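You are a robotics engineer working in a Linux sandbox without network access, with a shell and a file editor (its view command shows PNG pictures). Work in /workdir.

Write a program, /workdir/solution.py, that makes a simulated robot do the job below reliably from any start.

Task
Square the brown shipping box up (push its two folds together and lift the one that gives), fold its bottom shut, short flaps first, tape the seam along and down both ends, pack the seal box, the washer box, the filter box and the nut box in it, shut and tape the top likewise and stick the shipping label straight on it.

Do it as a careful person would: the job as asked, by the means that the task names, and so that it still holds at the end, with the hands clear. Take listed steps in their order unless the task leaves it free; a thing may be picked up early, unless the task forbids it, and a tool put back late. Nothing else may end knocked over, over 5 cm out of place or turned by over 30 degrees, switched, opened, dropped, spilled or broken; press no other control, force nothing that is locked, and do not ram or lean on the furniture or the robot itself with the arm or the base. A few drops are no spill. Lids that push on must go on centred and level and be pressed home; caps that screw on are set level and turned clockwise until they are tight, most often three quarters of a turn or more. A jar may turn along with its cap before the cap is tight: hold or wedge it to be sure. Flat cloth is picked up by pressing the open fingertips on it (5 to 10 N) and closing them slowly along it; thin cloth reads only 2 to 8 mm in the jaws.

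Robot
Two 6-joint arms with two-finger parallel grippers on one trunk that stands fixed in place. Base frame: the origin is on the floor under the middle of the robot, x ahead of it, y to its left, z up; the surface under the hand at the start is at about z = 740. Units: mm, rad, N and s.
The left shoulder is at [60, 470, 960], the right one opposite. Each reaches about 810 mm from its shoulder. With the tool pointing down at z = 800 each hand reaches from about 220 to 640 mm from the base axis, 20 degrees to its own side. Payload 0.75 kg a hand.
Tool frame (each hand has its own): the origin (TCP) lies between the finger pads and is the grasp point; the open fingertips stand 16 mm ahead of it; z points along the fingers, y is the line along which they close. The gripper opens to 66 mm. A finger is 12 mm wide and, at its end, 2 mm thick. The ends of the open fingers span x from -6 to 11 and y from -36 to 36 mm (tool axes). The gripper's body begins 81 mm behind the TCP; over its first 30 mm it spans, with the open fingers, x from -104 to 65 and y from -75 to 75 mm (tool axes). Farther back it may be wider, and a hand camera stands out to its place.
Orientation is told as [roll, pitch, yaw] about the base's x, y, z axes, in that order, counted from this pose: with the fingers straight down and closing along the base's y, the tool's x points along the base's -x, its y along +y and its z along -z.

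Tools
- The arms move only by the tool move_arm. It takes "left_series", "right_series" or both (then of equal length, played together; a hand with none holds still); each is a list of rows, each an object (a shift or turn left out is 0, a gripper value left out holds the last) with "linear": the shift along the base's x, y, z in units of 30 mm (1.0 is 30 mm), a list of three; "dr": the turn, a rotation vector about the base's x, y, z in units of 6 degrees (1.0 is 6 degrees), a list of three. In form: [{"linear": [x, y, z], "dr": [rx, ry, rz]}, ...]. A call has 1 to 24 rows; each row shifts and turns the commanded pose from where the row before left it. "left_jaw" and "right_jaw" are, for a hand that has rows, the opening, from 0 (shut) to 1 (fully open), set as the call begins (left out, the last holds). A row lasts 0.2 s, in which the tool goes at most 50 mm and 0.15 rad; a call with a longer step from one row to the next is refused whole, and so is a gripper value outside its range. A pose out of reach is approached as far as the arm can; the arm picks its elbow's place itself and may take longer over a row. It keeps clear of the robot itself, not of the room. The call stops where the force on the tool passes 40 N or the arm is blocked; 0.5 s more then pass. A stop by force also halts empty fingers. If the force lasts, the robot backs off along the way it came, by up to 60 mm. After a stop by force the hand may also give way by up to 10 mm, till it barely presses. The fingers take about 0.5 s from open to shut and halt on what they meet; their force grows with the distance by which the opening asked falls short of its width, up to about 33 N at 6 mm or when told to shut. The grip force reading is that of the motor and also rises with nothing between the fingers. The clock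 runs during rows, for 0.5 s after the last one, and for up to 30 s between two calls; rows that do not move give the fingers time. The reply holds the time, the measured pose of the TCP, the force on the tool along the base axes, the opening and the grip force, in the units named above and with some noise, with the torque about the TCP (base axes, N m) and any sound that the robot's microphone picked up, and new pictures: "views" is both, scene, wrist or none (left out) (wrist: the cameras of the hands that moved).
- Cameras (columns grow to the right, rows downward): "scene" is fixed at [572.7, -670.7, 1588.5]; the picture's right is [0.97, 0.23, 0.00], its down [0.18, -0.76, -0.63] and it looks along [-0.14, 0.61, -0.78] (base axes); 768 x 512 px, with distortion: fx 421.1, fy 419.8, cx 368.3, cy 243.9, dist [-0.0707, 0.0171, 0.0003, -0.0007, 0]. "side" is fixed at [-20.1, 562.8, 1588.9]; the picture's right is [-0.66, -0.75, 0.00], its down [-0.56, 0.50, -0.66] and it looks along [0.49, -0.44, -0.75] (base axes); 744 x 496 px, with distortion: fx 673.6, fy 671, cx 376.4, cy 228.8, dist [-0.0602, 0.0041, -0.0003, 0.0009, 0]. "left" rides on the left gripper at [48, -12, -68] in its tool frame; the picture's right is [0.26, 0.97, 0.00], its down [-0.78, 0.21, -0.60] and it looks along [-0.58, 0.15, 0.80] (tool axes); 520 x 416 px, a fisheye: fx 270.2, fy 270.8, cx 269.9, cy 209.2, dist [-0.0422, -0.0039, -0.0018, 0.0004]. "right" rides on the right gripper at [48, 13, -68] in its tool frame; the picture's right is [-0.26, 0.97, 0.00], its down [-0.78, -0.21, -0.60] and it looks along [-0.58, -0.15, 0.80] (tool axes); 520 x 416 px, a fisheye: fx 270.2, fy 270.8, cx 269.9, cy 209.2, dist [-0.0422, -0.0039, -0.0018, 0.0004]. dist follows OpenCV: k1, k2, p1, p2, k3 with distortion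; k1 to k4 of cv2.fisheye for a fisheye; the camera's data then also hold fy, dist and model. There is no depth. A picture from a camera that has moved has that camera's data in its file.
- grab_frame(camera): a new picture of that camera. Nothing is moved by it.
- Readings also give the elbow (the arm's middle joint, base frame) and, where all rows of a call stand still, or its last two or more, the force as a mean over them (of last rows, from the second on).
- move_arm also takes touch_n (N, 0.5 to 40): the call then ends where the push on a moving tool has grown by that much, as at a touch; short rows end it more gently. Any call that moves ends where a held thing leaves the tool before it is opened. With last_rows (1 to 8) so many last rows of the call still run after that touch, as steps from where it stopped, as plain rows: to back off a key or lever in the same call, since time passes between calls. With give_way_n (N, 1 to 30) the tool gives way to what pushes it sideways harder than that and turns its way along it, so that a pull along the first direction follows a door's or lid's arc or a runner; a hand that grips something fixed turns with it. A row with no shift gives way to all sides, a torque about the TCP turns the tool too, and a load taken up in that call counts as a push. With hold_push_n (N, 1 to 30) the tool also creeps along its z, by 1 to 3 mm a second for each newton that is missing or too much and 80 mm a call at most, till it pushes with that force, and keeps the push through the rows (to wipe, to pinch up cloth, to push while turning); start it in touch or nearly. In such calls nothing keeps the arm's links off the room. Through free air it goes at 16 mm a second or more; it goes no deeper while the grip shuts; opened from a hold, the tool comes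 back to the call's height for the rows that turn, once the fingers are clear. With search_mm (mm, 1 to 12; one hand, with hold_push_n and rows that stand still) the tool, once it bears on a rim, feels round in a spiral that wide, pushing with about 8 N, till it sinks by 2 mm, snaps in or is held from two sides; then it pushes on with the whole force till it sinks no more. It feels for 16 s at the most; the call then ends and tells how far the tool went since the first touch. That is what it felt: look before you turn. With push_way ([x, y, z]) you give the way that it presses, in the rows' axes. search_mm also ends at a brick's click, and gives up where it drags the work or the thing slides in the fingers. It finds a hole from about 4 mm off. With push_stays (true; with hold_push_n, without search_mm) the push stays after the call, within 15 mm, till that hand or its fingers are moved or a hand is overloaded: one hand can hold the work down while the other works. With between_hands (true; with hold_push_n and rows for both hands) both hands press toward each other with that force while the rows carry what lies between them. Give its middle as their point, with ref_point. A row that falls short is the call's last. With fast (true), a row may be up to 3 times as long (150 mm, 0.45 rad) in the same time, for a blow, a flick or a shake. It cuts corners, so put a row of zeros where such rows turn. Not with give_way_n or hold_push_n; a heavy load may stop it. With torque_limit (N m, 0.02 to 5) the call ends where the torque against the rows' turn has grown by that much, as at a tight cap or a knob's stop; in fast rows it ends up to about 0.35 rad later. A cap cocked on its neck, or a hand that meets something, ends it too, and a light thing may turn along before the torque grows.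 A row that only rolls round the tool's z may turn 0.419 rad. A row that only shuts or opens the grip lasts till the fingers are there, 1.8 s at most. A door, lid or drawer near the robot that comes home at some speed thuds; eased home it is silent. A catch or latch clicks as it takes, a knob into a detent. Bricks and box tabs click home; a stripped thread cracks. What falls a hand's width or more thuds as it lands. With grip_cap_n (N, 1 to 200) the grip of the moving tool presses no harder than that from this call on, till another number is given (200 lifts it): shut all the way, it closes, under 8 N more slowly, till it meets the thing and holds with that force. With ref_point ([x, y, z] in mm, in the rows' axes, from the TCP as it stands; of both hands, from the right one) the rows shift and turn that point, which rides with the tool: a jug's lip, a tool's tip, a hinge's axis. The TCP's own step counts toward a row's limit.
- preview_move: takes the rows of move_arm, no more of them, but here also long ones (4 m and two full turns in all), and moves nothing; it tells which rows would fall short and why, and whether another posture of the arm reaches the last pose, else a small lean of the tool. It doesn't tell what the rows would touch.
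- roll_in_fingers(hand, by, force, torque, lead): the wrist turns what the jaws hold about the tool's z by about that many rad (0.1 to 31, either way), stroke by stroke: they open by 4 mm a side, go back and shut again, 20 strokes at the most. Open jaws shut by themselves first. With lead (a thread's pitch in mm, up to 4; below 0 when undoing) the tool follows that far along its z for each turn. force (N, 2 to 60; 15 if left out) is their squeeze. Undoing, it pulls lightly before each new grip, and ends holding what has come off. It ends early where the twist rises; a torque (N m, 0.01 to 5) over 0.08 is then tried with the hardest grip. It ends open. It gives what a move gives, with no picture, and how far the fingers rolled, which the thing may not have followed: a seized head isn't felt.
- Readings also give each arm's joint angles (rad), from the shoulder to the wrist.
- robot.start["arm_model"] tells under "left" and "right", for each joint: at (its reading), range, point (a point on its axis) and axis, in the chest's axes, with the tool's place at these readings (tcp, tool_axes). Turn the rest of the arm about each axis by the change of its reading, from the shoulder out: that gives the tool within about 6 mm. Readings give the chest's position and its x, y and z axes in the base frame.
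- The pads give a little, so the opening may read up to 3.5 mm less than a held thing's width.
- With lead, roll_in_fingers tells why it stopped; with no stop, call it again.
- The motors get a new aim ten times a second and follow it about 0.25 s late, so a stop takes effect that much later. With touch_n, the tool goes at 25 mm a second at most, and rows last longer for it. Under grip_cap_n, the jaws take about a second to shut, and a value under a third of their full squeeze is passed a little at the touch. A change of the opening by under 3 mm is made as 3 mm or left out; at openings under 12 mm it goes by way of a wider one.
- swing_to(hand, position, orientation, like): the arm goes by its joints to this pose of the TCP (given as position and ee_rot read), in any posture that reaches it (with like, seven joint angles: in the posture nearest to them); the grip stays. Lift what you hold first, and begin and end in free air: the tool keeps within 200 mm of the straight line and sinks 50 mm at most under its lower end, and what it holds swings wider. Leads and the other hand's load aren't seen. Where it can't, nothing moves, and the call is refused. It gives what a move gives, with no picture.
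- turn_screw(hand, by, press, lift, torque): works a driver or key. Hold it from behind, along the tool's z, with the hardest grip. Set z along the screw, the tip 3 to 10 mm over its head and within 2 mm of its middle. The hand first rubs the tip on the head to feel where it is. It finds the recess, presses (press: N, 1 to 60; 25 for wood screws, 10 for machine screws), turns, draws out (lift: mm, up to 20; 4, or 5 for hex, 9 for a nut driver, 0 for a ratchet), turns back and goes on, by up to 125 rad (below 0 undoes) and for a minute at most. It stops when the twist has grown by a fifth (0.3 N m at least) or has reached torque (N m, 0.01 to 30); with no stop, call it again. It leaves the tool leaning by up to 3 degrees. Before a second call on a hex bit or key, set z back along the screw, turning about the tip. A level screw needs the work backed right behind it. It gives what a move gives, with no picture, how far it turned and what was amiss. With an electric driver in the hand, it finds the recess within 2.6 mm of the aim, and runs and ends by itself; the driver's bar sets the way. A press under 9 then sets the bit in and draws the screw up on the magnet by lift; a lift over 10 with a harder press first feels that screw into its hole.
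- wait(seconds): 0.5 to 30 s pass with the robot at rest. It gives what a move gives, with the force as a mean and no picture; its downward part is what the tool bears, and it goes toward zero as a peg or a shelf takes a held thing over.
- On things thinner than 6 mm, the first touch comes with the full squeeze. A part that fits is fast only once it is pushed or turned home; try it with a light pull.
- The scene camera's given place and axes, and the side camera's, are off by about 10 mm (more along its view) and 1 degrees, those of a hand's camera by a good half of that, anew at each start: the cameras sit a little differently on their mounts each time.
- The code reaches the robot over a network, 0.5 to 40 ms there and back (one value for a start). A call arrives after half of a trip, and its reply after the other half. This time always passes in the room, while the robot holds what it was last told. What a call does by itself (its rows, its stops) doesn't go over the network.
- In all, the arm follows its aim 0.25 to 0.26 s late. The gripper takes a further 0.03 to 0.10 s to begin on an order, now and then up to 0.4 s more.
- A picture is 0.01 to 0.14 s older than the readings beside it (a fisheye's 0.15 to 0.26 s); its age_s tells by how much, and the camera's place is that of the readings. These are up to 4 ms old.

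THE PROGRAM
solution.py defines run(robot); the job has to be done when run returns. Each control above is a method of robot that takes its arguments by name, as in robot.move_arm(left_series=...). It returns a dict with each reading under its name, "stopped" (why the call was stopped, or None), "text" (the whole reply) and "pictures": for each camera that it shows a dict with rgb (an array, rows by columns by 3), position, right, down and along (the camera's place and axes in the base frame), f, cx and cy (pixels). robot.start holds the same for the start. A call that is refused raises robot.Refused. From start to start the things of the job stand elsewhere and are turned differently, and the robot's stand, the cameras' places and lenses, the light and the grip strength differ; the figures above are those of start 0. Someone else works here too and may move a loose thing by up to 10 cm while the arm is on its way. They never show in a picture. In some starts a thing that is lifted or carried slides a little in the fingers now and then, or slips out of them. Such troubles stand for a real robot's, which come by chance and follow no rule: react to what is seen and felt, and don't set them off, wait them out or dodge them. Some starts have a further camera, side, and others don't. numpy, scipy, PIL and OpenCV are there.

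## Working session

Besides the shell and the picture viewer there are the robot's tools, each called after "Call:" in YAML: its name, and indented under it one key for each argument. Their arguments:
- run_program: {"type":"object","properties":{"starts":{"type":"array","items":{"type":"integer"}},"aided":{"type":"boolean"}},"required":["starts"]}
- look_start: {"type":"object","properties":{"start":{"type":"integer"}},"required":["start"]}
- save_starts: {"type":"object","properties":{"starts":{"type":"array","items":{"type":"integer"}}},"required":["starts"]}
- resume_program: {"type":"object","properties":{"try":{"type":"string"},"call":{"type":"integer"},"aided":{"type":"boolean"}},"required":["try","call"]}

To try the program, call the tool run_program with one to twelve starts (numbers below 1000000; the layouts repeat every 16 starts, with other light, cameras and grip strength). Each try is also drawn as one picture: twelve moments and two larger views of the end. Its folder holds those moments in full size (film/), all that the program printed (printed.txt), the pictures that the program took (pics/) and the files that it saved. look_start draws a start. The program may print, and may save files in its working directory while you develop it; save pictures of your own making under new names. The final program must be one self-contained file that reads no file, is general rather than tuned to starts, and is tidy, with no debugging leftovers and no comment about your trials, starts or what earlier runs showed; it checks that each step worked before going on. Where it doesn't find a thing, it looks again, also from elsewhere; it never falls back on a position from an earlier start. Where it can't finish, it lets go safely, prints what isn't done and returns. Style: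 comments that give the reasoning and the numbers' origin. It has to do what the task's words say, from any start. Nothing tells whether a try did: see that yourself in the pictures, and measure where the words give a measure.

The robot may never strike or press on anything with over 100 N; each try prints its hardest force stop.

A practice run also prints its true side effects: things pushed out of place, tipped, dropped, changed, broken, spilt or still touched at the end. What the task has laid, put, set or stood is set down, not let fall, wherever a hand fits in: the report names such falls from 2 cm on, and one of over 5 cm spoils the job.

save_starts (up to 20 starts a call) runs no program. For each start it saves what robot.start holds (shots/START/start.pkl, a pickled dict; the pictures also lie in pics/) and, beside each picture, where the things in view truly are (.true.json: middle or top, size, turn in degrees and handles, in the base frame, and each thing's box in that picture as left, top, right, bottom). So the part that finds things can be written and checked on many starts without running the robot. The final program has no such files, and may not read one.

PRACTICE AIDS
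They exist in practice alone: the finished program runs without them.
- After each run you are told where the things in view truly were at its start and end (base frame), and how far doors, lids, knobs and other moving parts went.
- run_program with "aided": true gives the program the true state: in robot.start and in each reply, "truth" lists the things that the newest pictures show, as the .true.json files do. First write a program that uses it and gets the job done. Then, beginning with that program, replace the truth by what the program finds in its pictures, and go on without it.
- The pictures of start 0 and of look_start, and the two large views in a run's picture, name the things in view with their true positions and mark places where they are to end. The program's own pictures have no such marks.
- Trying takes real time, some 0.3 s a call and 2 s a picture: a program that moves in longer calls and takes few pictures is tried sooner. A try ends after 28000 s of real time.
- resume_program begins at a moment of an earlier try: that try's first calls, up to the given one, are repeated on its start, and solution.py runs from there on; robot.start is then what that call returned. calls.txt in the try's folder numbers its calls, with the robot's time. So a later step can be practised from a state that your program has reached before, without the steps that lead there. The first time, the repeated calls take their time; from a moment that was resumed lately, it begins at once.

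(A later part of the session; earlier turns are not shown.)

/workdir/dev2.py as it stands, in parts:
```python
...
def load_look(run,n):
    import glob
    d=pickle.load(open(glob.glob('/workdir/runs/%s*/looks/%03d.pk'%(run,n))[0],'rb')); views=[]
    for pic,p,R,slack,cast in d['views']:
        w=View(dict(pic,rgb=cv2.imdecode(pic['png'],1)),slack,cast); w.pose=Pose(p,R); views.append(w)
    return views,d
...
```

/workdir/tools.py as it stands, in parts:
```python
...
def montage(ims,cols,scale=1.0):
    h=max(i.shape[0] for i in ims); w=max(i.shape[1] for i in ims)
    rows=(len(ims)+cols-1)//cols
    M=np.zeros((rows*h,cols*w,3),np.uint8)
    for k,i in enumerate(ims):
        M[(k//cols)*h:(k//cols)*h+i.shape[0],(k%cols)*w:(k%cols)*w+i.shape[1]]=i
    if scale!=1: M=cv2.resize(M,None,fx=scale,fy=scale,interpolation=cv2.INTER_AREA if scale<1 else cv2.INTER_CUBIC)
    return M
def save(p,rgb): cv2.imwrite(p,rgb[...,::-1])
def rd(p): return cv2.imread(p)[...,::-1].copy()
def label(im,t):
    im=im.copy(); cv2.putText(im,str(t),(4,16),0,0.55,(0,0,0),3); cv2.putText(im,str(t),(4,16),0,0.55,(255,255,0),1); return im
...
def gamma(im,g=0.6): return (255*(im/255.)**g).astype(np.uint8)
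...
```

Call:
run_program:
  starts: [1,2,5,6,7,8,12,15]
  aided: true

```text
start 1: the program ran to its end; ended at 168 s after 109 calls; force stops 0; side effects: ct carton front bottom is still touched; picture: runs/074_start1/film.png
truly, at the start (base frame, mm): brown shipping box middle [388.0, 7.0, 742.0], turned -77.0 degrees; seal box middle [445.0, 306.0, 764.0], turned -10.0 degrees; brown shipping box inside top [344.0, -4.0, 818.0], turned -77.0 degrees; washer box middle [465.0, 404.0, 766.0], turned -15.0 degrees; filter box middle [572.0, 279.0, 763.0], turned -13.0 degrees; nut box middle [593.0, 377.0, 765.0], turned -9.0 degrees; shipping label middle [464.0, -464.0, 821.0], turned -89.0 degrees; order board middle [514.0, 342.0, 743.0], turned -102.0 degrees; brown shipping box front bottom flap middle [301.0, -14.0, 742.0], turned to 0.0 degrees (shut 90.0, open 0.0); brown shipping box back bottom flap middle [336.0, -160.0, 751.0], turned to 0.0 degrees (shut 90.0, open 0.0); brown shipping box left bottom flap middle [297.0, 21.0, 748.0], turned to 0.0 degrees (shut 90.0, open 0.0); brown shipping box back wall middle [422.0, -139.0, 751.0], turned to 178.0 degrees (shut 90.0, open 0.0); brown shipping box left wall middle [380.0, 41.0, 748.0], turned to 2.0 degrees (shut 90.0, open 0.0); brown shipping box left top flap middle [462.0, 60.0, 748.0], turned to 0.0 degrees (shut 90.0, open 0.0); brown shipping box front top flap middle [474.0, 27.0, 742.0], turned to 0.0 degrees (shut 90.0, open 0.0); brown shipping box back top flap middle [509.0, -119.0, 751.0], turned to 0.0 degrees (shut 90.0, open 0.0)
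truly, at the end (base frame, mm): brown shipping box middle [307.0, 164.0, 1044.0], turned -41.0 degrees; seal box middle [399.0, 333.0, 764.0], turned -17.0 degrees; brown shipping box inside top [356.0, 194.0, 1112.0], turned -41.0 degrees; washer box middle [465.0, 404.0, 766.0], turned -15.0 degrees; filter box middle [572.0, 279.0, 763.0], turned -13.0 degrees; nut box middle [593.0, 377.0, 765.0], turned -9.0 degrees; shipping label middle [464.0, -464.0, 821.0], turned -89.0 degrees; brown shipping box front bottom flap middle [299.0, 124.0, 1123.0], turned to -4.7 degrees (shut 90.0, open 0.0); brown shipping box right bottom flap middle [447.0, 91.0, 1113.0], turned to 1.0 degrees (shut 90.0, open 0.0); brown shipping box back bottom flap middle [432.0, 195.0, 1166.0], turned to 0.3 degrees (shut 90.0, open 0.0); brown shipping box left bottom flap middle [286.0, 234.0, 1171.0], turned to -0.0 degrees (shut 90.0, open 0.0); brown shipping box right wall middle [453.0, 127.0, 1036.0], turned to 74.4 degrees (shut 90.0, open 0.0); brown shipping box back wall middle [437.0, 233.0, 1086.0], turned to 105.6 degrees (shut 90.0, open 0.0); brown shipping box left wall middle [291.0, 270.0, 1094.0], turned to 74.4 degrees (shut 90.0, open 0.0); brown shipping box front top flap middle [293.0, 181.0, 965.0], turned to -43.6 degrees (shut 90.0, open 0.0); brown shipping box left top flap middle [304.0, 294.0, 1015.0], turned to 22.2 degrees (shut 90.0, open 0.0)
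truly, parts that move: brown shipping box front bottom flap turns from 90 (shut) to 0 (open) degrees: 0 at the start, -4.9 to 1.3 on the way, -4.7 at the end; brown shipping box back bottom flap turns from 90 (shut) to 0 (open) degrees: 0 at the start, 0 to 0.4 on the way, 0.3 at the end; brown shipping box left bottom flap turns from 90 (shut) to 0 (open) degrees: 0 at the start, 0 to 0.3 on the way, -0 at the end; brown shipping box back wall turns from 90 (shut) to 0 (open) degrees: 178 at the start, 45 to 178 on the way, 105.6 at the end; brown shipping box left wall turns from 90 (shut) to 0 (open) degrees: 2 at the start, 2 to 98.7 on the way, 74.4 at the end; brown shipping box left top flap turns from 90 (shut) to 0 (open) degrees: 0 at the start, 0 to 22.2 on the way, 22.2 at the end; brown shipping box front top flap turns from 90 (shut) to 0 (open) degrees: 0 at the start, -81.3 to 3.8 on the way, -43.6 at the end; brown shipping box back top flap turns from 90 (shut) to 0 (open) degrees: 0 at the start, -1.1 to 0 on the way, -1 at the end

start 2: the program ran to its end; ended at 382 s after 309 calls; force stops 3, the hardest at 40 N; side effects: none; picture: runs/074_start2/film.png
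truly, at the start (base frame, mm): brown shipping box middle [431.0, -61.0, 742.0], turned -94.0 degrees; seal box middle [535.0, 318.0, 764.0], turned -86.0 degrees; brown shipping box inside top [387.0, -59.0, 818.0], turned -94.0 degrees; washer box middle [635.0, 322.0, 766.0], turned -91.0 degrees; filter box middle [539.0, 188.0, 763.0], turned -89.0 degrees; nut box middle [639.0, 192.0, 765.0], turned -85.0 degrees; shipping label middle [487.0, -555.0, 821.0], turned -87.0 degrees; brown shipping box back wall middle [421.0, -211.0, 751.0], turned to 178.0 degrees (shut 90.0, open 0.0); brown shipping box back bottom flap middle [333.0, -205.0, 751.0], turned to 0.0 degrees (shut 90.0, open 0.0); brown shipping box front bottom flap middle [343.0, -56.0, 742.0], turned to 0.0 degrees (shut 90.0, open 0.0); brown shipping box back top flap middle [510.0, -217.0, 751.0], turned to 0.0 degrees (shut 90.0, open 0.0); brown shipping box left wall middle [433.0, -26.0, 748.0], turned to 2.0 degrees (shut 90.0, open 0.0); brown shipping box left bottom flap middle [349.0, -21.0, 748.0], turned to 0.0 degrees (shut 90.0, open 0.0); wiping cloth middle [474.0, 590.0, 766.0], its own corners [[575.0, 555.0, 742.0], [476.0, 585.0, 741.0], [346.0, 660.0, 741.0], [471.0, 551.0, 781.0]], 17% lying open; brown shipping box front top flap middle [520.0, -67.0, 742.0], turned to 0.0 degrees (shut 90.0, open 0.0); brown shipping box left top flap middle [518.0, -32.0, 748.0], turned to 0.0 degrees (shut 90.0, open 0.0)
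truly, at the end (base frame, mm): brown shipping box middle [375.0, 49.0, 742.0], turned -93.0 degrees; seal box middle [569.0, 323.0, 764.0], turned -75.0 degrees; brown shipping box inside top [330.0, 51.0, 818.0], turned -93.0 degrees; washer box middle [667.0, 345.0, 766.0], turned -80.0 degrees; filter box middle [586.0, 237.0, 763.0], turned -104.0 degrees; nut box middle [695.0, 218.0, 765.0], turned -75.0 degrees; shipping label middle [487.0, -555.0, 821.0], turned -87.0 degrees; brown shipping box back bottom flap middle [286.0, 54.0, 896.0], turned to -0.7 degrees (shut 90.0, open 0.0); brown shipping box back wall middle [375.0, 50.0, 895.0], turned to 89.7 degrees (shut 90.0, open 0.0); brown shipping box left bottom flap middle [295.0, 165.0, 819.0], turned to 0.3 degrees (shut 90.0, open 0.0); brown shipping box left wall middle [380.0, 161.0, 819.0], turned to 90.3 degrees (shut 90.0, open 0.0); brown shipping box back top flap middle [464.0, 46.0, 895.0], turned to 0.1 degrees (shut 90.0, open 0.0); brown shipping box right bottom flap middle [285.0, -58.0, 819.0], turned to 0.9 degrees (shut 90.0, open 0.0); brown shipping box left top flap middle [465.0, 156.0, 819.0], turned to 1.4 degrees (shut 90.0, open 0.0); brown shipping box right wall middle [370.0, -62.0, 819.0], turned to 90.3 degrees (shut 90.0, open 0.0); brown shipping box front bottom flap middle [286.0, 53.0, 743.0], turned to 1.1 degrees (shut 90.0, open 0.0)
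truly, parts that move: brown shipping box back wall turns from 90 (shut) to 0 (open) degrees: 178 at the start, 45 to 178 on the way, 89.7 at the end; brown shipping box back bottom flap turns from 90 (shut) to 0 (open) degrees: 0 at the start, -2.3 to 0.4 on the way, -0.7 at the end; brown shipping box front bottom flap turns from 90 (shut) to 0 (open) degrees: 0 at the start, -3.4 to 1.2 on the way, 1.1 at the end; brown shipping box back top flap turns from 90 (shut) to 0 (open) degrees: 0 at the start, 0 to 0.1 on the way, 0.1 at the end; brown shipping box left wall turns from 90 (shut) to 0 (open) degrees: 2 at the start, 2 to 100.8 on the way, 90.3 at the end; brown shipping box left bottom flap turns from 90 (shut) to 0 (open) degrees: 0 at the start, 0 to 0.4 on the way, 0.3 at the end; brown shipping box front top flap turns from 90 (shut) to 0 (open) degrees: 0 at the start, 0 to 3.8 on the way, 3.7 at the end; brown shipping box left top flap turns from 90 (shut) to 0 (open) degrees: 0 at the start, 0 to 1.4 on the way, 1.4 at the end

start 5: the program ran to its end; ended at 320 s after 249 calls; force stops 0; side effects: ct goods was pushed out of place; picture: runs/074_start5/film.png
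truly, at the start (base frame, mm): brown shipping box middle [500.0, 33.0, 742.0], turned -88.0 degrees; seal box middle [603.0, 293.0, 764.0], turned 103.0 degrees; brown shipping box inside top [455.0, 32.0, 818.0], turned -88.0 degrees; washer box middle [504.0, 275.0, 766.0], turned 98.0 degrees; filter box middle [578.0, 421.0, 763.0], turned 100.0 degrees; nut box middle [480.0, 403.0, 765.0], turned 104.0 degrees; shipping label middle [486.0, -518.0, 821.0], turned -92.0 degrees; brown shipping box back bottom flap middle [416.0, -119.0, 751.0], turned to 0.0 degrees (shut 90.0, open 0.0); brown shipping box front bottom flap middle [411.0, 30.0, 742.0], turned to 0.0 degrees (shut 90.0, open 0.0); brown shipping box right bottom flap middle [421.0, -154.0, 744.0], turned to -0.0 degrees (shut 90.0, open 0.0); brown shipping box left bottom flap middle [414.0, 66.0, 748.0], turned to 0.0 degrees (shut 90.0, open 0.0); brown shipping box back wall middle [505.0, -116.0, 751.0], turned to 178.0 degrees (shut 90.0, open 0.0); order board middle [542.0, 343.0, 743.0], turned 11.0 degrees; brown shipping box right wall middle [506.0, -152.0, 744.0], turned to 2.0 degrees (shut 90.0, open 0.0); brown shipping box left wall middle [499.0, 69.0, 748.0], turned to 2.0 degrees (shut 90.0, open 0.0); brown shipping box back top flap middle [594.0, -113.0, 751.0], turned to 0.0 degrees (shut 90.0, open 0.0)
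truly, at the end (base frame, mm): brown shipping box middle [367.0, 139.0, 742.0], turned -94.0 degrees; seal box middle [663.0, 344.0, 764.0], turned 117.0 degrees; brown shipping box inside top [322.0, 141.0, 818.0], turned -94.0 degrees; washer box middle [551.0, 337.0, 766.0], turned 110.0 degrees; filter box middle [609.0, 462.0, 763.0], turned 114.0 degrees; nut box middle [518.0, 420.0, 765.0], turned 118.0 degrees; shipping label middle [486.0, -518.0, 821.0], turned -92.0 degrees; brown shipping box back bottom flap middle [277.0, 134.0, 896.0], turned to -0.6 degrees (shut 90.0, open 0.0); brown shipping box left bottom flap middle [289.0, 251.0, 819.0], turned to -0.0 degrees (shut 90.0, open 0.0); brown shipping box back wall middle [366.0, 129.0, 895.0], turned to 93.9 degrees (shut 90.0, open 0.0); brown shipping box left wall middle [373.0, 245.0, 819.0], turned to 86.1 degrees (shut 90.0, open 0.0); brown shipping box right bottom flap middle [275.0, 28.0, 818.0], turned to 0.8 degrees (shut 90.0, open 0.0); brown shipping box back top flap middle [455.0, 123.0, 895.0], turned to 0.1 degrees (shut 90.0, open 0.0); brown shipping box right wall middle [360.0, 22.0, 818.0], turned to 86.1 degrees (shut 90.0, open 0.0); brown shipping box left top flap middle [458.0, 239.0, 819.0], turned to 1.4 degrees (shut 90.0, open 0.0); brown shipping box front bottom flap middle [278.0, 144.0, 743.0], turned to 1.2 degrees (shut 90.0, open 0.0)
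truly, parts that move: brown shipping box back bottom flap turns from 90 (shut) to 0 (open) degrees: 0 at the start, -1.3 to 0.4 on the way, -0.6 at the end; brown shipping box front bottom flap turns from 90 (shut) to 0 (open) degrees: 0 at the start, -3.2 to 1.2 on the way, 1.2 at the end; brown shipping box right bottom flap turns from 90 (shut) to 0 (open) degrees: -0 at the start, -0 to 0.9 on the way, 0.8 at the end; brown shipping box left bottom flap turns from 90 (shut) to 0 (open) degrees: 0 at the start, -0.1 to 0.3 on the way, -0 at the end; brown shipping box back wall turns from 90 (shut) to 0 (open) degrees: 178 at the start, 45 to 178 on the way, 93.9 at the end; brown shipping box right wall turns from 90 (shut) to 0 (open) degrees: 2 at the start, 2 to 135 on the way, 86.1 at the end; brown shipping box left wall turns from 90 (shut) to 0 (open) degrees: 2 at the start, 2 to 100 on the way, 86.1 at the end; brown shipping box back top flap turns from 90 (shut) to 0 (open) degrees: 0 at the start, 0 to 0.1 on the way, 0.1 at the end

start 6: the program ran to its end; ended at 177 s after 112 calls; force stops 0; side effects: ct carton front bottom is still touched; picture: runs/074_start6/film.png
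truly, at the start (base frame, mm): brown shipping box middle [422.0, 221.0, 742.0], turned -107.0 degrees; seal box middle [540.0, 552.0, 764.0], turned -175.0 degrees; brown shipping box inside top [379.0, 234.0, 818.0], turned -107.0 degrees; washer box middle [544.0, 452.0, 766.0], turned 180.0 degrees; filter box middle [410.0, 546.0, 763.0], turned -178.0 degrees; nut box middle [415.0, 446.0, 765.0], turned -174.0 degrees; shipping label middle [475.0, -368.0, 821.0], turned -90.0 degrees; brown shipping box back wall middle [377.0, 78.0, 751.0], turned to 178.0 degrees (shut 90.0, open 0.0); brown shipping box right bottom flap middle [286.0, 69.0, 744.0], turned to -0.0 degrees (shut 90.0, open 0.0); brown shipping box back bottom flap middle [292.0, 104.0, 751.0], turned to 0.0 degrees (shut 90.0, open 0.0); brown shipping box back top flap middle [462.0, 52.0, 751.0], turned to 0.0 degrees (shut 90.0, open 0.0); brown shipping box front bottom flap middle [337.0, 247.0, 742.0], turned to 0.0 degrees (shut 90.0, open 0.0); brown shipping box front top flap middle [506.0, 195.0, 742.0], turned to 0.0 degrees (shut 90.0, open 0.0); red tape gun middle [436.0, -233.0, 775.0], turned 0.0 degrees; brown shipping box left wall middle [432.0, 255.0, 748.0], turned to 2.0 degrees (shut 90.0, open 0.0); brown shipping box left bottom flap middle [351.0, 280.0, 748.0], turned to 0.0 degrees (shut 90.0, open 0.0)
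truly, at the end (base frame, mm): brown shipping box middle [279.0, 235.0, 1046.0], turned -33.0 degrees; seal box middle [540.0, 552.0, 764.0], turned -175.0 degrees; brown shipping box inside top [330.0, 264.0, 1113.0], turned -33.0 degrees; washer box middle [558.0, 467.0, 766.0], turned 169.0 degrees; filter box middle [410.0, 546.0, 763.0], turned -178.0 degrees; nut box middle [413.0, 448.0, 765.0], turned -173.0 degrees; shipping label middle [475.0, -368.0, 821.0], turned -90.0 degrees; brown shipping box front bottom flap middle [283.0, 187.0, 1120.0], turned to -3.8 degrees (shut 90.0, open 0.0); brown shipping box back bottom flap middle [408.0, 270.0, 1163.0], turned to 0.3 degrees (shut 90.0, open 0.0); brown shipping box right bottom flap middle [432.0, 174.0, 1098.0], turned to 1.2 degrees (shut 90.0, open 0.0); brown shipping box left bottom flap middle [259.0, 289.0, 1181.0], turned to -1.1 degrees (shut 90.0, open 0.0); brown shipping box back wall middle [403.0, 316.0, 1088.0], turned to 105.1 degrees (shut 90.0, open 0.0); brown shipping box right wall middle [428.0, 218.0, 1025.0], turned to 74.9 degrees (shut 90.0, open 0.0); brown shipping box left wall middle [255.0, 333.0, 1108.0], turned to 74.9 degrees (shut 90.0, open 0.0); brown shipping box front top flap middle [259.0, 259.0, 969.0], turned to -42.1 degrees (shut 90.0, open 0.0); brown shipping box left top flap middle [257.0, 369.0, 1032.0], turned to 17.9 degrees (shut 90.0, open 0.0)
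truly, parts that move: brown shipping box back wall turns from 90 (shut) to 0 (open) degrees: 178 at the start, 45 to 178 on the way, 105.1 at the end; brown shipping box right bottom flap turns from 90 (shut) to 0 (open) degrees: -0 at the start, -0 to 1.4 on the way, 1.2 at the end; brown shipping box back bottom flap turns from 90 (shut) to 0 (open) degrees: 0 at the start, 0 to 0.4 on the way, 0.3 at the end; brown shipping box back top flap turns from 90 (shut) to 0 (open) degrees: 0 at the start, -0.1 to 0 on the way, -0.1 at the end; brown shipping box front bottom flap turns from 90 (shut) to 0 (open) degrees: 0 at the start, -4.2 to 1.3 on the way, -3.8 at the end; brown shipping box front top flap turns from 90 (shut) to 0 (open) degrees: 0 at the start, -78.7 to 1.2 on the way, -42.1 at the end; brown shipping box left wall turns from 90 (shut) to 0 (open) degrees: 2 at the start, 2 to 100.8 on the way, 74.9 at the end; brown shipping box left bottom flap turns from 90 (shut) to 0 (open) degrees: 0 at the start, -1.4 to 0.3 on the way, -1.1 at the end

start 7: the program ran to its end; ended at 177 s after 112 calls; force stops 0; side effects: ct carton front bottom is still touched; picture: runs/074_start7/film.png
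truly, at the start (base frame, mm): brown shipping box middle [420.0, 195.0, 742.0], turned -105.0 degrees; seal box middle [434.0, 447.0, 764.0], turned 92.0 degrees; brown shipping box inside top [377.0, 206.0, 818.0], turned -105.0 degrees; washer box middle [334.0, 447.0, 766.0], turned 87.0 degrees; filter box middle [434.0, 577.0, 763.0], turned 89.0 degrees; nut box middle [334.0, 577.0, 765.0], turned 93.0 degrees; shipping label middle [459.0, -371.0, 821.0], turned -88.0 degrees; brown shipping box back bottom flap middle [296.0, 73.0, 751.0], turned to 0.0 degrees (shut 90.0, open 0.0); brown shipping box back wall middle [381.0, 50.0, 751.0], turned to 178.0 degrees (shut 90.0, open 0.0); brown shipping box back top flap middle [467.0, 27.0, 751.0], turned to 0.0 degrees (shut 90.0, open 0.0); order board middle [384.0, 507.0, 743.0], turned 0.0 degrees; brown shipping box front bottom flap middle [334.0, 218.0, 742.0], turned to 0.0 degrees (shut 90.0, open 0.0); brown shipping box left bottom flap middle [347.0, 251.0, 748.0], turned to 0.0 degrees (shut 90.0, open 0.0); brown shipping box left wall middle [429.0, 229.0, 748.0], turned to 2.0 degrees (shut 90.0, open 0.0); brown shipping box front top flap middle [506.0, 172.0, 742.0], turned to 0.0 degrees (shut 90.0, open 0.0); red tape gun middle [415.0, -237.0, 775.0], turned 2.0 degrees
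truly, at the end (base frame, mm): brown shipping box middle [316.0, 230.0, 1041.0], turned -32.0 degrees; seal box middle [434.0, 447.0, 764.0], turned 92.0 degrees; brown shipping box inside top [362.0, 267.0, 1107.0], turned -32.0 degrees; washer box middle [334.0, 447.0, 766.0], turned 87.0 degrees; filter box middle [434.0, 577.0, 763.0], turned 89.0 degrees; nut box middle [334.0, 577.0, 765.0], turned 93.0 degrees; shipping label middle [459.0, -371.0, 821.0], turned -88.0 degrees; brown shipping box front bottom flap middle [316.0, 188.0, 1119.0], turned to -5.9 degrees (shut 90.0, open 0.0); brown shipping box right bottom flap middle [466.0, 181.0, 1106.0], turned to 1.1 degrees (shut 90.0, open 0.0); brown shipping box back bottom flap middle [434.0, 283.0, 1162.0], turned to 0.3 degrees (shut 90.0, open 0.0); brown shipping box left bottom flap middle [286.0, 297.0, 1169.0], turned to -0.8 degrees (shut 90.0, open 0.0); brown shipping box right wall middle [464.0, 218.0, 1030.0], turned to 76.9 degrees (shut 90.0, open 0.0); brown shipping box back wall middle [431.0, 323.0, 1082.0], turned to 103.1 degrees (shut 90.0, open 0.0); brown shipping box left wall middle [283.0, 334.0, 1093.0], turned to 76.9 degrees (shut 90.0, open 0.0); brown shipping box front top flap middle [297.0, 244.0, 962.0], turned to -45.1 degrees (shut 90.0, open 0.0); brown shipping box left top flap middle [289.0, 361.0, 1014.0], turned to 20.6 degrees (shut 90.0, open 0.0)
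truly, parts that move: brown shipping box back bottom flap turns from 90 (shut) to 0 (open) degrees: 0 at the start, 0 to 0.4 on the way, 0.3 at the end; brown shipping box back wall turns from 90 (shut) to 0 (open) degrees: 178 at the start, 45 to 178 on the way, 103.1 at the end; brown shipping box back top flap turns from 90 (shut) to 0 (open) degrees: 0 at the start, 0 to 0 on the way, 0 at the end; brown shipping box front bottom flap turns from 90 (shut) to 0 (open) degrees: 0 at the start, -5.9 to 1.3 on the way, -5.9 at the end; brown shipping box left bottom flap turns from 90 (shut) to 0 (open) degrees: 0 at the start, -0.9 to 0.4 on the way, -0.8 at the end; brown shipping box left wall turns from 90 (shut) to 0 (open) degrees: 2 at the start, 2 to 100 on the way, 76.9 at the end; brown shipping box front top flap turns from 90 (shut) to 0 (open) degrees: 0 at the start, -83.6 to 1.4 on the way, -45.1 at the end; brown shipping box left top flap turns from 90 (shut) to 0 (open) degrees: 0 at the start, 0 to 20.6 on the way, 20.6 at the end

start 8: the program ran to its end; ended at 177 s after 117 calls; force stops 0; side effects: ct carton front bottom is still touched; picture: runs/074_start8/film.png
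truly, at the start (base frame, mm): brown shipping box middle [499.0, 9.0, 742.0], turned -95.0 degrees; seal box middle [633.0, 361.0, 764.0], turned 133.0 degrees; brown shipping box inside top [455.0, 12.0, 818.0], turned -95.0 degrees; washer box middle [557.0, 296.0, 766.0], turned 128.0 degrees; filter box middle [548.0, 460.0, 763.0], turned 130.0 degrees; nut box middle [472.0, 394.0, 765.0], turned 134.0 degrees; shipping label middle [543.0, -457.0, 821.0], turned -87.0 degrees; brown shipping box back bottom flap middle [398.0, -133.0, 751.0], turned to 0.0 degrees (shut 90.0, open 0.0); brown shipping box front bottom flap middle [411.0, 16.0, 742.0], turned to 0.0 degrees (shut 90.0, open 0.0); brown shipping box left bottom flap middle [417.0, 51.0, 748.0], turned to 0.0 degrees (shut 90.0, open 0.0); brown shipping box right bottom flap middle [399.0, -169.0, 744.0], turned to -0.0 degrees (shut 90.0, open 0.0); brown shipping box back wall middle [487.0, -141.0, 751.0], turned to 178.0 degrees (shut 90.0, open 0.0); brown shipping box left wall middle [502.0, 44.0, 748.0], turned to 2.0 degrees (shut 90.0, open 0.0); brown shipping box right wall middle [484.0, -176.0, 744.0], turned to 2.0 degrees (shut 90.0, open 0.0); brown shipping box back top flap middle [575.0, -148.0, 751.0], turned to 0.0 degrees (shut 90.0, open 0.0); brown shipping box front top flap middle [588.0, 1.0, 742.0], turned to 0.0 degrees (shut 90.0, open 0.0)
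truly, at the end (base frame, mm): brown shipping box middle [303.0, 168.0, 1049.0], turned -39.0 degrees; seal box middle [642.0, 365.0, 764.0], turned 127.0 degrees; brown shipping box inside top [356.0, 198.0, 1113.0], turned -39.0 degrees; washer box middle [601.0, 321.0, 766.0], turned 117.0 degrees; filter box middle [548.0, 460.0, 763.0], turned 130.0 degrees; nut box middle [472.0, 394.0, 765.0], turned 134.0 degrees; shipping label middle [543.0, -457.0, 821.0], turned -87.0 degrees; brown shipping box front bottom flap middle [303.0, 123.0, 1126.0], turned to -7.7 degrees (shut 90.0, open 0.0); brown shipping box right bottom flap middle [451.0, 102.0, 1104.0], turned to 1.0 degrees (shut 90.0, open 0.0); brown shipping box back bottom flap middle [434.0, 204.0, 1163.0], turned to 0.3 degrees (shut 90.0, open 0.0); brown shipping box left bottom flap middle [288.0, 233.0, 1180.0], turned to 0.1 degrees (shut 90.0, open 0.0); brown shipping box right wall middle [448.0, 141.0, 1029.0], turned to 75.9 degrees (shut 90.0, open 0.0); brown shipping box back wall middle [430.0, 246.0, 1084.0], turned to 104.1 degrees (shut 90.0, open 0.0); brown shipping box left wall middle [285.0, 273.0, 1105.0], turned to 75.9 degrees (shut 90.0, open 0.0); brown shipping box front top flap middle [285.0, 192.0, 970.0], turned to -34.0 degrees (shut 90.0, open 0.0); brown shipping box right top flap middle [445.0, 180.0, 953.0], turned to -0.6 degrees (shut 90.0, open 0.0)
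truly, parts that move: brown shipping box back bottom flap turns from 90 (shut) to 0 (open) degrees: 0 at the start, 0 to 0.4 on the way, 0.3 at the end; brown shipping box front bottom flap turns from 90 (shut) to 0 (open) degrees: 0 at the start, -11.5 to 1.3 on the way, -7.7 at the end; brown shipping box left bottom flap turns from 90 (shut) to 0 (open) degrees: 0 at the start, 0 to 0.3 on the way, 0.1 at the end; brown shipping box right bottom flap turns from 90 (shut) to 0 (open) degrees: -0 at the start, -0 to 1.1 on the way, 1 at the end; brown shipping box back wall turns from 90 (shut) to 0 (open) degrees: 178 at the start, 45 to 178 on the way, 104.1 at the end; brown shipping box left wall turns from 90 (shut) to 0 (open) degrees: 2 at the start, 2 to 98.9 on the way, 75.9 at the end; brown shipping box right wall turns from 90 (shut) to 0 (open) degrees: 2 at the start, 2 to 135 on the way, 75.9 at the end; brown shipping box back top flap turns from 90 (shut) to 0 (open) degrees: 0 at the start, 0 to 0 on the way, 0 at the end

start 12: the program ran to its end; ended at 187 s after 128 calls; force stops 1, the hardest at 40 N; side effects: ct carton front bottom is still touched; picture: runs/074_start12/film.png
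truly, at the start (base frame, mm): brown shipping box middle [402.0, 85.0, 742.0], turned -107.0 degrees; seal box middle [556.0, 424.0, 764.0], turned -174.0 degrees; brown shipping box inside top [359.0, 98.0, 818.0], turned -107.0 degrees; washer box middle [564.0, 324.0, 766.0], turned -179.0 degrees; filter box middle [427.0, 415.0, 763.0], turned -177.0 degrees; nut box middle [434.0, 315.0, 765.0], turned -173.0 degrees; shipping label middle [450.0, -400.0, 821.0], turned -90.0 degrees; brown shipping box back wall middle [359.0, -58.0, 751.0], turned to 178.0 degrees (shut 90.0, open 0.0); brown shipping box back bottom flap middle [274.0, -32.0, 751.0], turned to 0.0 degrees (shut 90.0, open 0.0); brown shipping box back top flap middle [444.0, -84.0, 751.0], turned to 0.0 degrees (shut 90.0, open 0.0); brown shipping box front bottom flap middle [317.0, 111.0, 742.0], turned to 0.0 degrees (shut 90.0, open 0.0); brown shipping box left wall middle [412.0, 119.0, 748.0], turned to 2.0 degrees (shut 90.0, open 0.0); brown shipping box front top flap middle [487.0, 60.0, 742.0], turned to 0.0 degrees (shut 90.0, open 0.0); brown shipping box left bottom flap middle [331.0, 143.0, 748.0], turned to 0.0 degrees (shut 90.0, open 0.0); brown shipping box left top flap middle [493.0, 94.0, 748.0], turned to 0.0 degrees (shut 90.0, open 0.0); red tape gun middle [410.0, -265.0, 775.0], turned 0.0 degrees
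truly, at the end (base frame, mm): brown shipping box middle [272.0, 230.0, 1053.0], turned -31.0 degrees; seal box middle [596.0, 441.0, 764.0], turned -172.0 degrees; brown shipping box inside top [326.0, 256.0, 1118.0], turned -31.0 degrees; washer box middle [605.0, 342.0, 766.0], turned -177.0 degrees; filter box middle [466.0, 428.0, 763.0], turned -175.0 degrees; nut box middle [299.0, 321.0, 759.0], turned -148.0 degrees; shipping label middle [450.0, -400.0, 821.0], turned -90.0 degrees; brown shipping box front bottom flap middle [281.0, 178.0, 1124.0], turned to -3.6 degrees (shut 90.0, open 0.0); brown shipping box back bottom flap middle [414.0, 252.0, 1157.0], turned to 0.4 degrees (shut 90.0, open 0.0); brown shipping box left bottom flap middle [263.0, 270.0, 1187.0], turned to 1.3 degrees (shut 90.0, open 0.0); brown shipping box right bottom flap middle [432.0, 166.0, 1088.0], turned to 1.0 degrees (shut 90.0, open 0.0); brown shipping box left wall middle [253.0, 319.0, 1119.0], turned to 69.5 degrees (shut 90.0, open 0.0); brown shipping box back wall middle [403.0, 303.0, 1085.0], turned to 110.5 degrees (shut 90.0, open 0.0); brown shipping box right wall middle [423.0, 214.0, 1019.0], turned to 69.5 degrees (shut 90.0, open 0.0); brown shipping box front top flap middle [262.0, 282.0, 981.0], turned to 1.4 degrees (shut 90.0, open 0.0); brown shipping box left top flap middle [242.0, 368.0, 1050.0], turned to 0.0 degrees (shut 90.0, open 0.0)
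truly, parts that move: brown shipping box back wall turns from 90 (shut) to 0 (open) degrees: 178 at the start, 45 to 178 on the way, 110.5 at the end; brown shipping box back bottom flap turns from 90 (shut) to 0 (open) degrees: 0 at the start, -1.2 to 1 on the way, 0.4 at the end; brown shipping box back top flap turns from 90 (shut) to 0 (open) degrees: 0 at the start, 0 to 0 on the way, 0 at the end; brown shipping box front bottom flap turns from 90 (shut) to 0 (open) degrees: 0 at the start, -3.8 to 1.3 on the way, -3.6 at the end; brown shipping box left wall turns from 90 (shut) to 0 (open) degrees: 2 at the start, 2 to 101.1 on the way, 69.5 at the end; brown shipping box front top flap turns from 90 (shut) to 0 (open) degrees: 0 at the start, 0 to 7.3 on the way, 1.4 at the end; brown shipping box left bottom flap turns from 90 (shut) to 0 (open) degrees: 0 at the start, -0.7 to 3.3 on the way, 1.3 at the end; brown shipping box left top flap turns from 90 (shut) to 0 (open) degrees: 0 at the start, 0 to 0 on the way, 0 at the end

start 15: the program ran to its end; ended at 600 s after 397 calls; force stops 0; side effects: none; picture: runs/074_start15/film.png
truly, at the start (base frame, mm): brown shipping box middle [489.0, -34.0, 742.0], turned -106.0 degrees; seal box middle [621.0, 311.0, 764.0], turned -173.0 degrees; brown shipping box inside top [446.0, -22.0, 818.0], turned -106.0 degrees; washer box middle [629.0, 211.0, 766.0], turned -178.0 degrees; filter box middle [491.0, 300.0, 763.0], turned -176.0 degrees; nut box middle [499.0, 200.0, 765.0], turned -172.0 degrees; shipping label middle [486.0, -560.0, 821.0], turned -93.0 degrees; wiping cloth middle [474.0, 590.0, 766.0], its own corners [[575.0, 555.0, 742.0], [476.0, 585.0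, 741.0], [346.0, 660.0, 741.0], [471.0, 551.0, 781.0]], 17% lying open; brown shipping box back bottom flap middle [363.0, -154.0, 751.0], turned to 0.0 degrees (shut 90.0, open 0.0); brown shipping box right bottom flap middle [357.0, -189.0, 744.0], turned to -0.0 degrees (shut 90.0, open 0.0); brown shipping box back wall middle [448.0, -178.0, 751.0], turned to 178.0 degrees (shut 90.0, open 0.0); brown shipping box front bottom flap middle [404.0, -10.0, 742.0], turned to 0.0 degrees (shut 90.0, open 0.0); brown shipping box right wall middle [439.0, -212.0, 744.0], turned to 2.0 degrees (shut 90.0, open 0.0); brown shipping box left bottom flap middle [417.0, 23.0, 748.0], turned to 0.0 degrees (shut 90.0, open 0.0); brown shipping box left wall middle [499.0, 0.0, 748.0], turned to 2.0 degrees (shut 90.0, open 0.0); brown shipping box back top flap middle [534.0, -203.0, 751.0], turned to 0.0 degrees (shut 90.0, open 0.0)
truly, at the end (base frame, mm): brown shipping box middle [364.0, -56.0, 853.0], turned 58.0 degrees; seal box middle [621.0, 311.0, 764.0], turned -173.0 degrees; brown shipping box inside top [442.0, -15.0, 856.0], turned 58.0 degrees; washer box middle [629.0, 211.0, 766.0], turned -178.0 degrees; filter box middle [491.0, 300.0, 763.0], turned -176.0 degrees; nut box middle [499.0, 200.0, 765.0], turned -172.0 degrees; shipping label middle [486.0, -560.0, 821.0], turned -93.0 degrees; brown shipping box left top flap middle [330.0, 50.0, 965.0], turned to 0.0 degrees (shut 90.0, open 0.0); brown shipping box left wall middle [402.0, 5.0, 965.0], turned to 87.7 degrees (shut 90.0, open 0.0); brown shipping box left bottom flap middle [442.0, -19.0, 927.0], turned to 89.9 degrees (shut 90.0, open 0.0); brown shipping box front top flap middle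 [288.0, -10.0, 853.0], turned to -0.3 degrees (shut 90.0, open 0.0); brown shipping box back top flap middle [369.0, 120.0, 854.0], turned to 1.0 degrees (shut 90.0, open 0.0); brown shipping box front bottom flap middle [427.0, -50.0, 855.0], turned to 90.2 degrees (shut 90.0, open 0.0); brown shipping box back wall middle [445.0, 74.0, 854.0], turned to 92.3 degrees (shut 90.0, open 0.0); brown shipping box back bottom flap middle [468.0, 15.0, 852.0], turned to 90.2 degrees (shut 90.0, open 0.0)
truly, parts that move: brown shipping box back bottom flap turns from 90 (shut) to 0 (open) degrees: 0 at the start, -3.8 to 90.3 on the way, 90.2 at the end; brown shipping box right bottom flap turns from 90 (shut) to 0 (open) degrees: -0 at the start, -0 to 149.8 on the way, 89.9 at the end; brown shipping box back wall turns from 90 (shut) to 0 (open) degrees: 178 at the start, 45 to 178 on the way, 92.3 at the end; brown shipping box front bottom flap turns from 90 (shut) to 0 (open) degrees: 0 at the start, -3.5 to 90.3 on the way, 90.2 at the end; brown shipping box right wall turns from 90 (shut) to 0 (open) degrees: 2 at the start, 2 to 135 on the way, 87.7 at the end; brown shipping box left bottom flap turns from 90 (shut) to 0 (open) degrees: 0 at the start, 0 to 148.6 on the way, 89.9 at the end; brown shipping box left wall turns from 90 (shut) to 0 (open) degrees: 2 at the start, 2 to 98 on the way, 87.7 at the end; brown shipping box back top flap turns from 90 (shut) to 0 (open) degrees: 0 at the start, -0.9 to 5.6 on the way, 1 at the end
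```

```bash
cd /workdir; for s in 1 2 15; do echo == $s; grep -A18 "=== stand_up" runs/074_start$s/log.txt | cut -c1-190 | head -$([ $s = 15 ] && echo 5 || echo 18); done; tail -22 runs/074_start15/log.txt | cut -c1-200
```

```text
== 1
== 2
=== stand_up t225 n173
   SHORT ('tip_up', 211) ["left hand out of reach, approached as fa:row 4 (row 4: the arm would meet the robot's body; short by "]
   SHORT ('tip_up', 211) ["left hand out of reach, approached as fa:row 1 (row 1: the arm would meet the robot's body; short by "]
   SHORT ('tip_up', 211) ["left hand out of reach, approached as fa:row 1 (row 1: the arm would meet the robot's body; short by "]
   SHORT ('tip_up', 211) ["left hand out of reach, approached as fa:row 1 (row 1: the arm would meet the robot's body; short by "]
   SHORT ('tip_up', 212) ["left hand out of reach, approached as fa:row 1 (row 1: the arm would meet the robot's body; short by "]
   SHORT ('tip_up', 212) ["left hand out of reach, approached as fa:row 1 (row 1: the arm would meet the robot's body; short by "]
   SHORT ('tip_up', 212) ["left hand out of reach, approached as fa:row 1 (row 1: the arm would meet the robot's body; short by "]
   SHORT ('tip_up', 212) ["left hand out of reach, approached as fa:row 1 (row 1: the arm would meet the robot's body; short by "]
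pinched 0.0
  see#24 the box q0.32 n87 [-61 37 0 0 -0 29 90 8 -14 2 41] | [375 49 742] y-93.0 t0 c90 
  see#25 the box q0.21 n68 [-23 2 0 -0 0 -1 92 11 -30 19 -9] | [375 49 742] y-93.0 t0 c90 
  see#26 the box q0.26 n63 [-62 39 -0 -0 0 29 90 23 -5 14 10] | [375 49 742] y-93.0 t0 c90 
   SHORT ('sight', 38) ['right hand out of reach, approached as f:row 6 (row 6: joint 5 at its end (1 is at the shoulder); sho']
  see#27 the box q0.18 n65 [-19 -1 0 0 -0 -1 90 -2 -0 -11 -9] | [375 49 742] y-93.0 t0 c90 
  see#28 the lying box q0.79 n179 [377 49 740 -3 90] | [375 49 742] y-93.0 t0 c90 
   SHORT ('tip_up', 211) ["left hand out of reach, approached as fa:row 4 (row 4: the arm would meet the robot's body; short by "]
   SHORT ('tip_up', 211) ["left hand out of reach, approached as fa:row 1 (row 1: the arm would meet the robot's body; short by "]
== 15
=== stand_up t157 n100
pinched 2.4
down l e[1 1 2] F[1 -3 6] r e[5 0 7] F[1 1 -2] [339 -98 870] y-31.0 t90 c84 
  see#15 the box q0.92 n251 [-16 6 -1 -0 -0 1 95 2 1 0 3] | [337 -95 866] y-31.0 t90 c84 
   top [377.8 -32.1 918.5] -31.3
   seen grip [-191.5 33.4 1.0] delta 41.0 twist 0.1
   grip p [-190.4 28.9 -2.3] delta 36.9 twist 0.1 w 21.8
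   track [126 15 -58][125 14 -58][125 11 -39][124 13 -12][108 16 11][104 15 12][96 18 12][55 13 12][3 9 12][-36 5 12][-83 3 12][-123 -4 4][-143 -6 9][-145 -4 -5][-127 -5 -12][-128 -2 -23][-128 -4 -54]
  see#32 the grip q0.60 n28 [2 0 2 -0 2 -1] | 
  see#33 the tape gun q0.83 n54 [1 -5 0 0 0 -0] | [453 -427 775] y-1.0 t0
  see#34 the box q0.94 n261 [-0 6 -0 0 -0 1 92 95 79 83 81] | [352 -92 866] y-33.0 t90 c88 bb=90 fb=90 lb=90 rb=90
   top [392.1 -29.3 917.1] -33.1
tape ########### ##### #####
=== turn_over t550 n364
s 0.00 [-0.6 0.9 -0.7] [-2.6 0.5 -0.6]
s 0.00 [-0.1 1.3 0.1] [-1.8 1.3 4.3]
s 0.25 [-2.3 -1.3 -1.7] [-1.2 0.4 1.8]
s 0.50 [-1.5 -1.0 -1.9] [-0.5 -0.5 1.2]
s 0.75 [4.0 2.6 -3.3] [-1.5 -0.1 -0.5]
s 1.00 [-1.9 0.6 -3.8] [2.7 -0.2 1.2]
s 1.00 [-3.6 -3.8 -3.4] [2.2 -4.1 -10.3]
  see#36 the box q0.33 n73 [7 -10 0 1 -0 -3 88 -2 -2 -6 5] | [364 -56 853] y58.0 t88 c88 bb=90 fb=90 lb=90 rb=90
  see#37 the box q0.62 n166 [8 -3 0 -0 -0 1 91 0 11 -18 -1] | [364 -56 853] y58.0 t88 c88 bb=90 fb=90 lb=90 rb=90
  see#38 the box q0.33 n71 [4 -3 1 0 -1 1 90 -0 42 4 3] | [364 -56 853] y58.0 t88 c88 bb=90 fb=90 lb=90 rb=90
   SHORT ('sight', 38) ['left hand out of reach, approached as fa:row 7 (row 7: joint 5 at its end (1 is at the shoulder); sho']
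  see#39 the box q0.62 n161 [6 -5 0 0 -0 -1 90 -3 3 -18 -0] | [364 -56 853] y58.0 t88 c88 bb=90 fb=90 lb=90
TROUBLE the box was not found
```

```bash
cd /workdir; for s in 1 6 2 15; do echo == $s; grep -A40 "=== square_box" runs/074_start$s/log.txt | cut -c1-170 | head -$([ $s = 15 ] && echo 12 || echo 26); done
```

```text
== 1
=== square_box t30 n28
  see#8 the lying box q0.97 n251 [395 5 740 13 2] | [388 7 742] y-77.0 t0 c2 
flat [394.7 5.1 740.0 13.4 1.9] [472.0 70.7 740.0 2.0 1.9]
  see#9 the lying box q0.98 n249 [479 67 740 1 3] | [473 68 742] y-89.0 t0 c2 
flat [479.1 67.4 740.0 0.6 2.7] [478.0 70.7 740.0 0.6 2.7]
  see#10 the lying box left q0.81 n55 [481 68 739 1 3] | [473 68 742] y-89.0 t0 c2 
  rest [-119.2 -21.2 2.5]
  see#11 the lying box right q0.85 n108 [485 65 741 0 3] | [479 66 742] y-90.0 t0 c2 
  in [-75.0 -257.1 1.8]
lifted 100 left 2.2 l e[10 -10 23] F[-2 2 20] r e[7 -1 -4] F[-6 -6 0] [484 72 742] y-88.0 t0 c99 
  see#12 the lying box q0.82 n97 [492 74 740 2 48] | [484 72 742] y-88.0 t0 c48 
deep l e[11 -10 23] F[-0 3 19] r e[7 -7 -1] F[-14 -18 8] [485 73 742] y-87.0 t0 c135 
  see#13 the lying box q0.86 n74 [492 75 740 3 93] | [486 75 742] y-87.0 t0 c93 
  see#14 the lying box q0.10 n30 [615 -45 740 8 -3] | [407 172 874] y-60.0 t59 c88 ft=3
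  see#15 the lying box q0.14 n28 [619 -68 740 -6 128] | [311 107 949] y-36.0 t68 c88 fb=-4
  see#16 the lying box q0.16 n29 [553 250 740 -24 47] | [426 197 845] y-65.0 t68 c78 fb=-5 ft=-81
  see#17 the lying box q0.15 n33 [663 122 740 24 20] | [307 164 1044] y-41.0 t69 c74 fb=-5 ft=-44 lt=22
TROUBLE the lying box was not found
== 6
=== square_box t32 n28
  see#8 the lying box q0.97 n277 [424 228 740 -17 2] | [422 221 742] y-107.0 t0 c2 
flat [423.8 227.6 740.0 -16.5 2.2] [472.0 162.6 740.0 -3.0 2.2]
  see#9 the lying box q0.95 n191 [478 161 740 -5 2] | [477 155 742] y-96.0 t0 c2 
flat [478.4 160.9 740.0 -5.1 2.2] [478.0 162.6 740.0 -3.0 2.2]
  see#10 the lying box left q0.84 n47 [481 164 740 -5 2] | [477 155 742] y-96.0 t0 c2 
  rest [-116.4 -20.7 2.9]
  see#11 the lying box right q0.70 n69 [484 157 741 -6 2] | [484 151 742] y-96.0 t0 c2 
  in [-75.5 -257.4 2.0]
lifted 100 left 2.4 l e[10 -9 17] F[-4 4 18] r e[6 0 -7] F[-7 -10 1] [488 153 742] y-95.0 t0 c101 
  see#12 the lying box q0.77 n88 [492 161 740 -4 50] | [488 152 742] y-95.0 t0 c50 
deep l e[10 -10 17] F[-3 3 18] r e[9 -4 2] F[-11 -17 5] [488 152 742] y-95.0 t0 c135 
  see#13 the lying box q0.73 n91 [493 159 740 -4 93] | [489 153 742] y-95.0 t0 c93 
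  see#14 the lying box q0.14 n19 [475 259 740 -21 109] | [388 234 872] y-56.0 t62 c87 
  see#15 the lying box q0.28 n70 [651 145 740 45 9] | [302 169 947] y-31.0 t68 c86 fb=-4
  see#16 the lying box q0.19 n36 [513 352 740 -7 39] | [401 282 840] y-55.0 t64 c86 fb=-4 ft=-79
  see#17 the lying box q0.27 n48 [654 154 740 17 54] | [279 235 1046] y-33.0 t68 c75 fb=-4 ft=-42 lt=18
TROUBLE the lying box was not found
== 2
=== square_box t32 n28
  see#8 the lying box q0.93 n247 [434 -62 740 -4 2] | [431 -61 742] y-94.0 t0 c2 
flat [434.2 -61.5 740.0 -3.5 1.6] [472.0 -25.9 740.0 -3.0 1.6]
   STOP ('slide_flat', 30) stopped in row 3 (right hand): the force on the tool passed its limit  {'left': '[55 53 63 -2 51 4]', 'right': '[32 25 118 5 25 -20]'}
  see#9 the lying box q0.96 n264 [438 -60 740 -3 2] | [435 -60 742] y-93.0 t0 c2 
  see#10 the lying box q0.95 n241 [438 -60 740 -3 2] | [435 -60 742] y-93.0 t0 c2 
flat [438.1 -59.9 740.0 -3.1 1.7] [472.0 -25.9 740.0 -3.0 1.7]
   STOP ('slide_flat', 30) stopped in row 3 (right hand): the force on the tool passed its limit  {'left': '[54 52 65 -2 51 4]', 'right': '[32 25 118 6 26 -21]'}
  see#11 the lying box q0.96 n259 [443 -57 740 -3 2] | [440 -57 742] y-93.0 t0 c2 
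  see#12 the lying box q0.97 n244 [443 -57 740 -3 2] | [440 -57 742] y-93.0 t0 c2 
flat [443.2 -56.8 740.0 -3.1 1.6] [472.0 -25.9 740.0 -3.0 1.6]
   STOP ('slide_flat', 30) stopped in row 3 (right hand): the force on the tool passed its limit  {'left': '[54 53 64 -2 51 3]', 'right': '[32 26 117 6 26 -21]'}
  see#13 the lying box q0.96 n256 [446 -56 740 -3 2] | [443 -56 742] y-93.0 t0 c2 
  see#14 the lying box q0.96 n240 [446 -56 740 -3 2] | [443 -56 742] y-93.0 t0 c2 
flat [445.9 -55.7 740.0 -2.9 1.7] [472.0 -25.9 740.0 -2.9 1.7]
  see#15 the lying box q0.94 n192 [479 -25 740 -3 2] | [475 -26 742] y-93.0 t0 c2 
flat [478.6 -25.3 740.0 -3.0 1.7] [478.0 -25.3 740.0 -3.0 1.7]
  see#16 the lying box left q0.81 n68 [477 -27 741 -2 2] | [475 -26 742] y-93.0 t0 c2 
   SHORT ('press_down', 86) ["left hand out of reach, approached as fa:row 9 (row 9: the arm would meet the robot's body; short by "]
  rest [-119.6 -20.5 2.7]
  see#17 the lying box right q0.84 n108 [483 -26 741 -4 2] | [480 -27 742] y-94.0 t0 c2 
  in [-74.7 -258.2 1.9]
lifted 100 left 2.6 l e[7 -13 29] F[-4 6 21] r e[4 -0 -4] F[-4 -4 2] [482 -26 742] y-94.0 t0 c101 
  see#18 the lying box q0.85 n81 [486 -24 740 -3 51] | [482 -26 742] y-94.0 t0 c50 
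deep l e[8 -13 29] F[-3 4 19] r e[5 -7 -2] F[-10 -12 8] [483 -26 742] y-93.0 t0 c135 
  see#19 the lying box q0.85 n74 [487 -24 740 -3 93] | [484 -25 742] y-93.0 t0 c93 
== 15
=== square_box t31 n28
  see#8 the lying box q0.97 n263 [486 -34 740 -16 2] | [489 -34 742] y-106.0 t0 c2 
flat [485.5 -33.6 740.0 -15.7 2.1] [478.0 -33.6 740.0 -3.0 2.1]
  see#9 the lying box q0.95 n167 [482 -29 740 -4 2] | [485 -29 742] y-94.0 t0 c2 
flat [481.5 -29.1 740.0 -3.9 2.0] [478.0 -29.1 740.0 -3.0 2.0]
  see#10 the lying box left q0.87 n46 [481 -32 740 -4 2] | [485 -29 742] y-94.0 t0 c2 
  rest [-120.7 -22.0 2.8]
  see#11 the lying box right q0.88 n106 [486 -31 740 -5 2] | [490 -31 742] y-95.0 t0 c2 
  in [-75.8 -257.1 1.8]
lifted 100 left 3.0 l e[10 -13 29] F[-1 3 17] r e[5 -2 -5] F[-5 -5 0] [495 -25 742] y-92.0 t0 c98 
  see#12 the lying box q0.89 n96 [493 -22 740 -2 48] | [496 -25 742] y-92.0 t0 c48 
deep l e[10 -13 29] F[-1 2 17] r e[5 -7 -3] F[-10 -12 6] [496 -25 742] y-92.0 t0 c135 
```

```bash
cd /workdir; ./py - <<'E'
from dev2 import *
from tools import *
import glob
ims=[]
for n in (13,14,15):
    v,d=load_look('074_start1',n) if 0 else load_look('074_start1/../074_start1',n)
    for h,w in zip(d['hands'],v): ims.append(label(gamma(w.rgb,0.7),'%d %s t%.0f'%(n,h,d['t'])))
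f=sorted(glob.glob('runs/074_start1/film/*'))[-1]; ims.append(gamma(rd(f),0.7)[:,60:580])
save('tmp/v.png',montage(ims,3,0.95))
E
tail -24 runs/074_start1/calls.txt | tr '\n' ';'
```

```text
86 139.9 s move_arm;87 141.2 s move_arm;88 143.7 s move_arm;89 144.7 s wait;90 144.7 s grab_frame;91 146.6 s move_arm;92 147.9 s move_arm;93 149.8 s move_arm;94 151.9 s move_arm;95 152.9 s wait;96 152.9 s grab_frame;97 153.0 s grab_frame;98 156.6 s move_arm;99 157.6 s wait;100 157.6 s grab_frame;101 157.7 s grab_frame;102 162.0 s move_arm;103 163.0 s wait;104 163.0 s grab_frame;105 163.0 s grab_frame;106 166.9 s move_arm;107 167.9 s wait;108 168.0 s grab_frame;109 168.0 s grab_frame;
```

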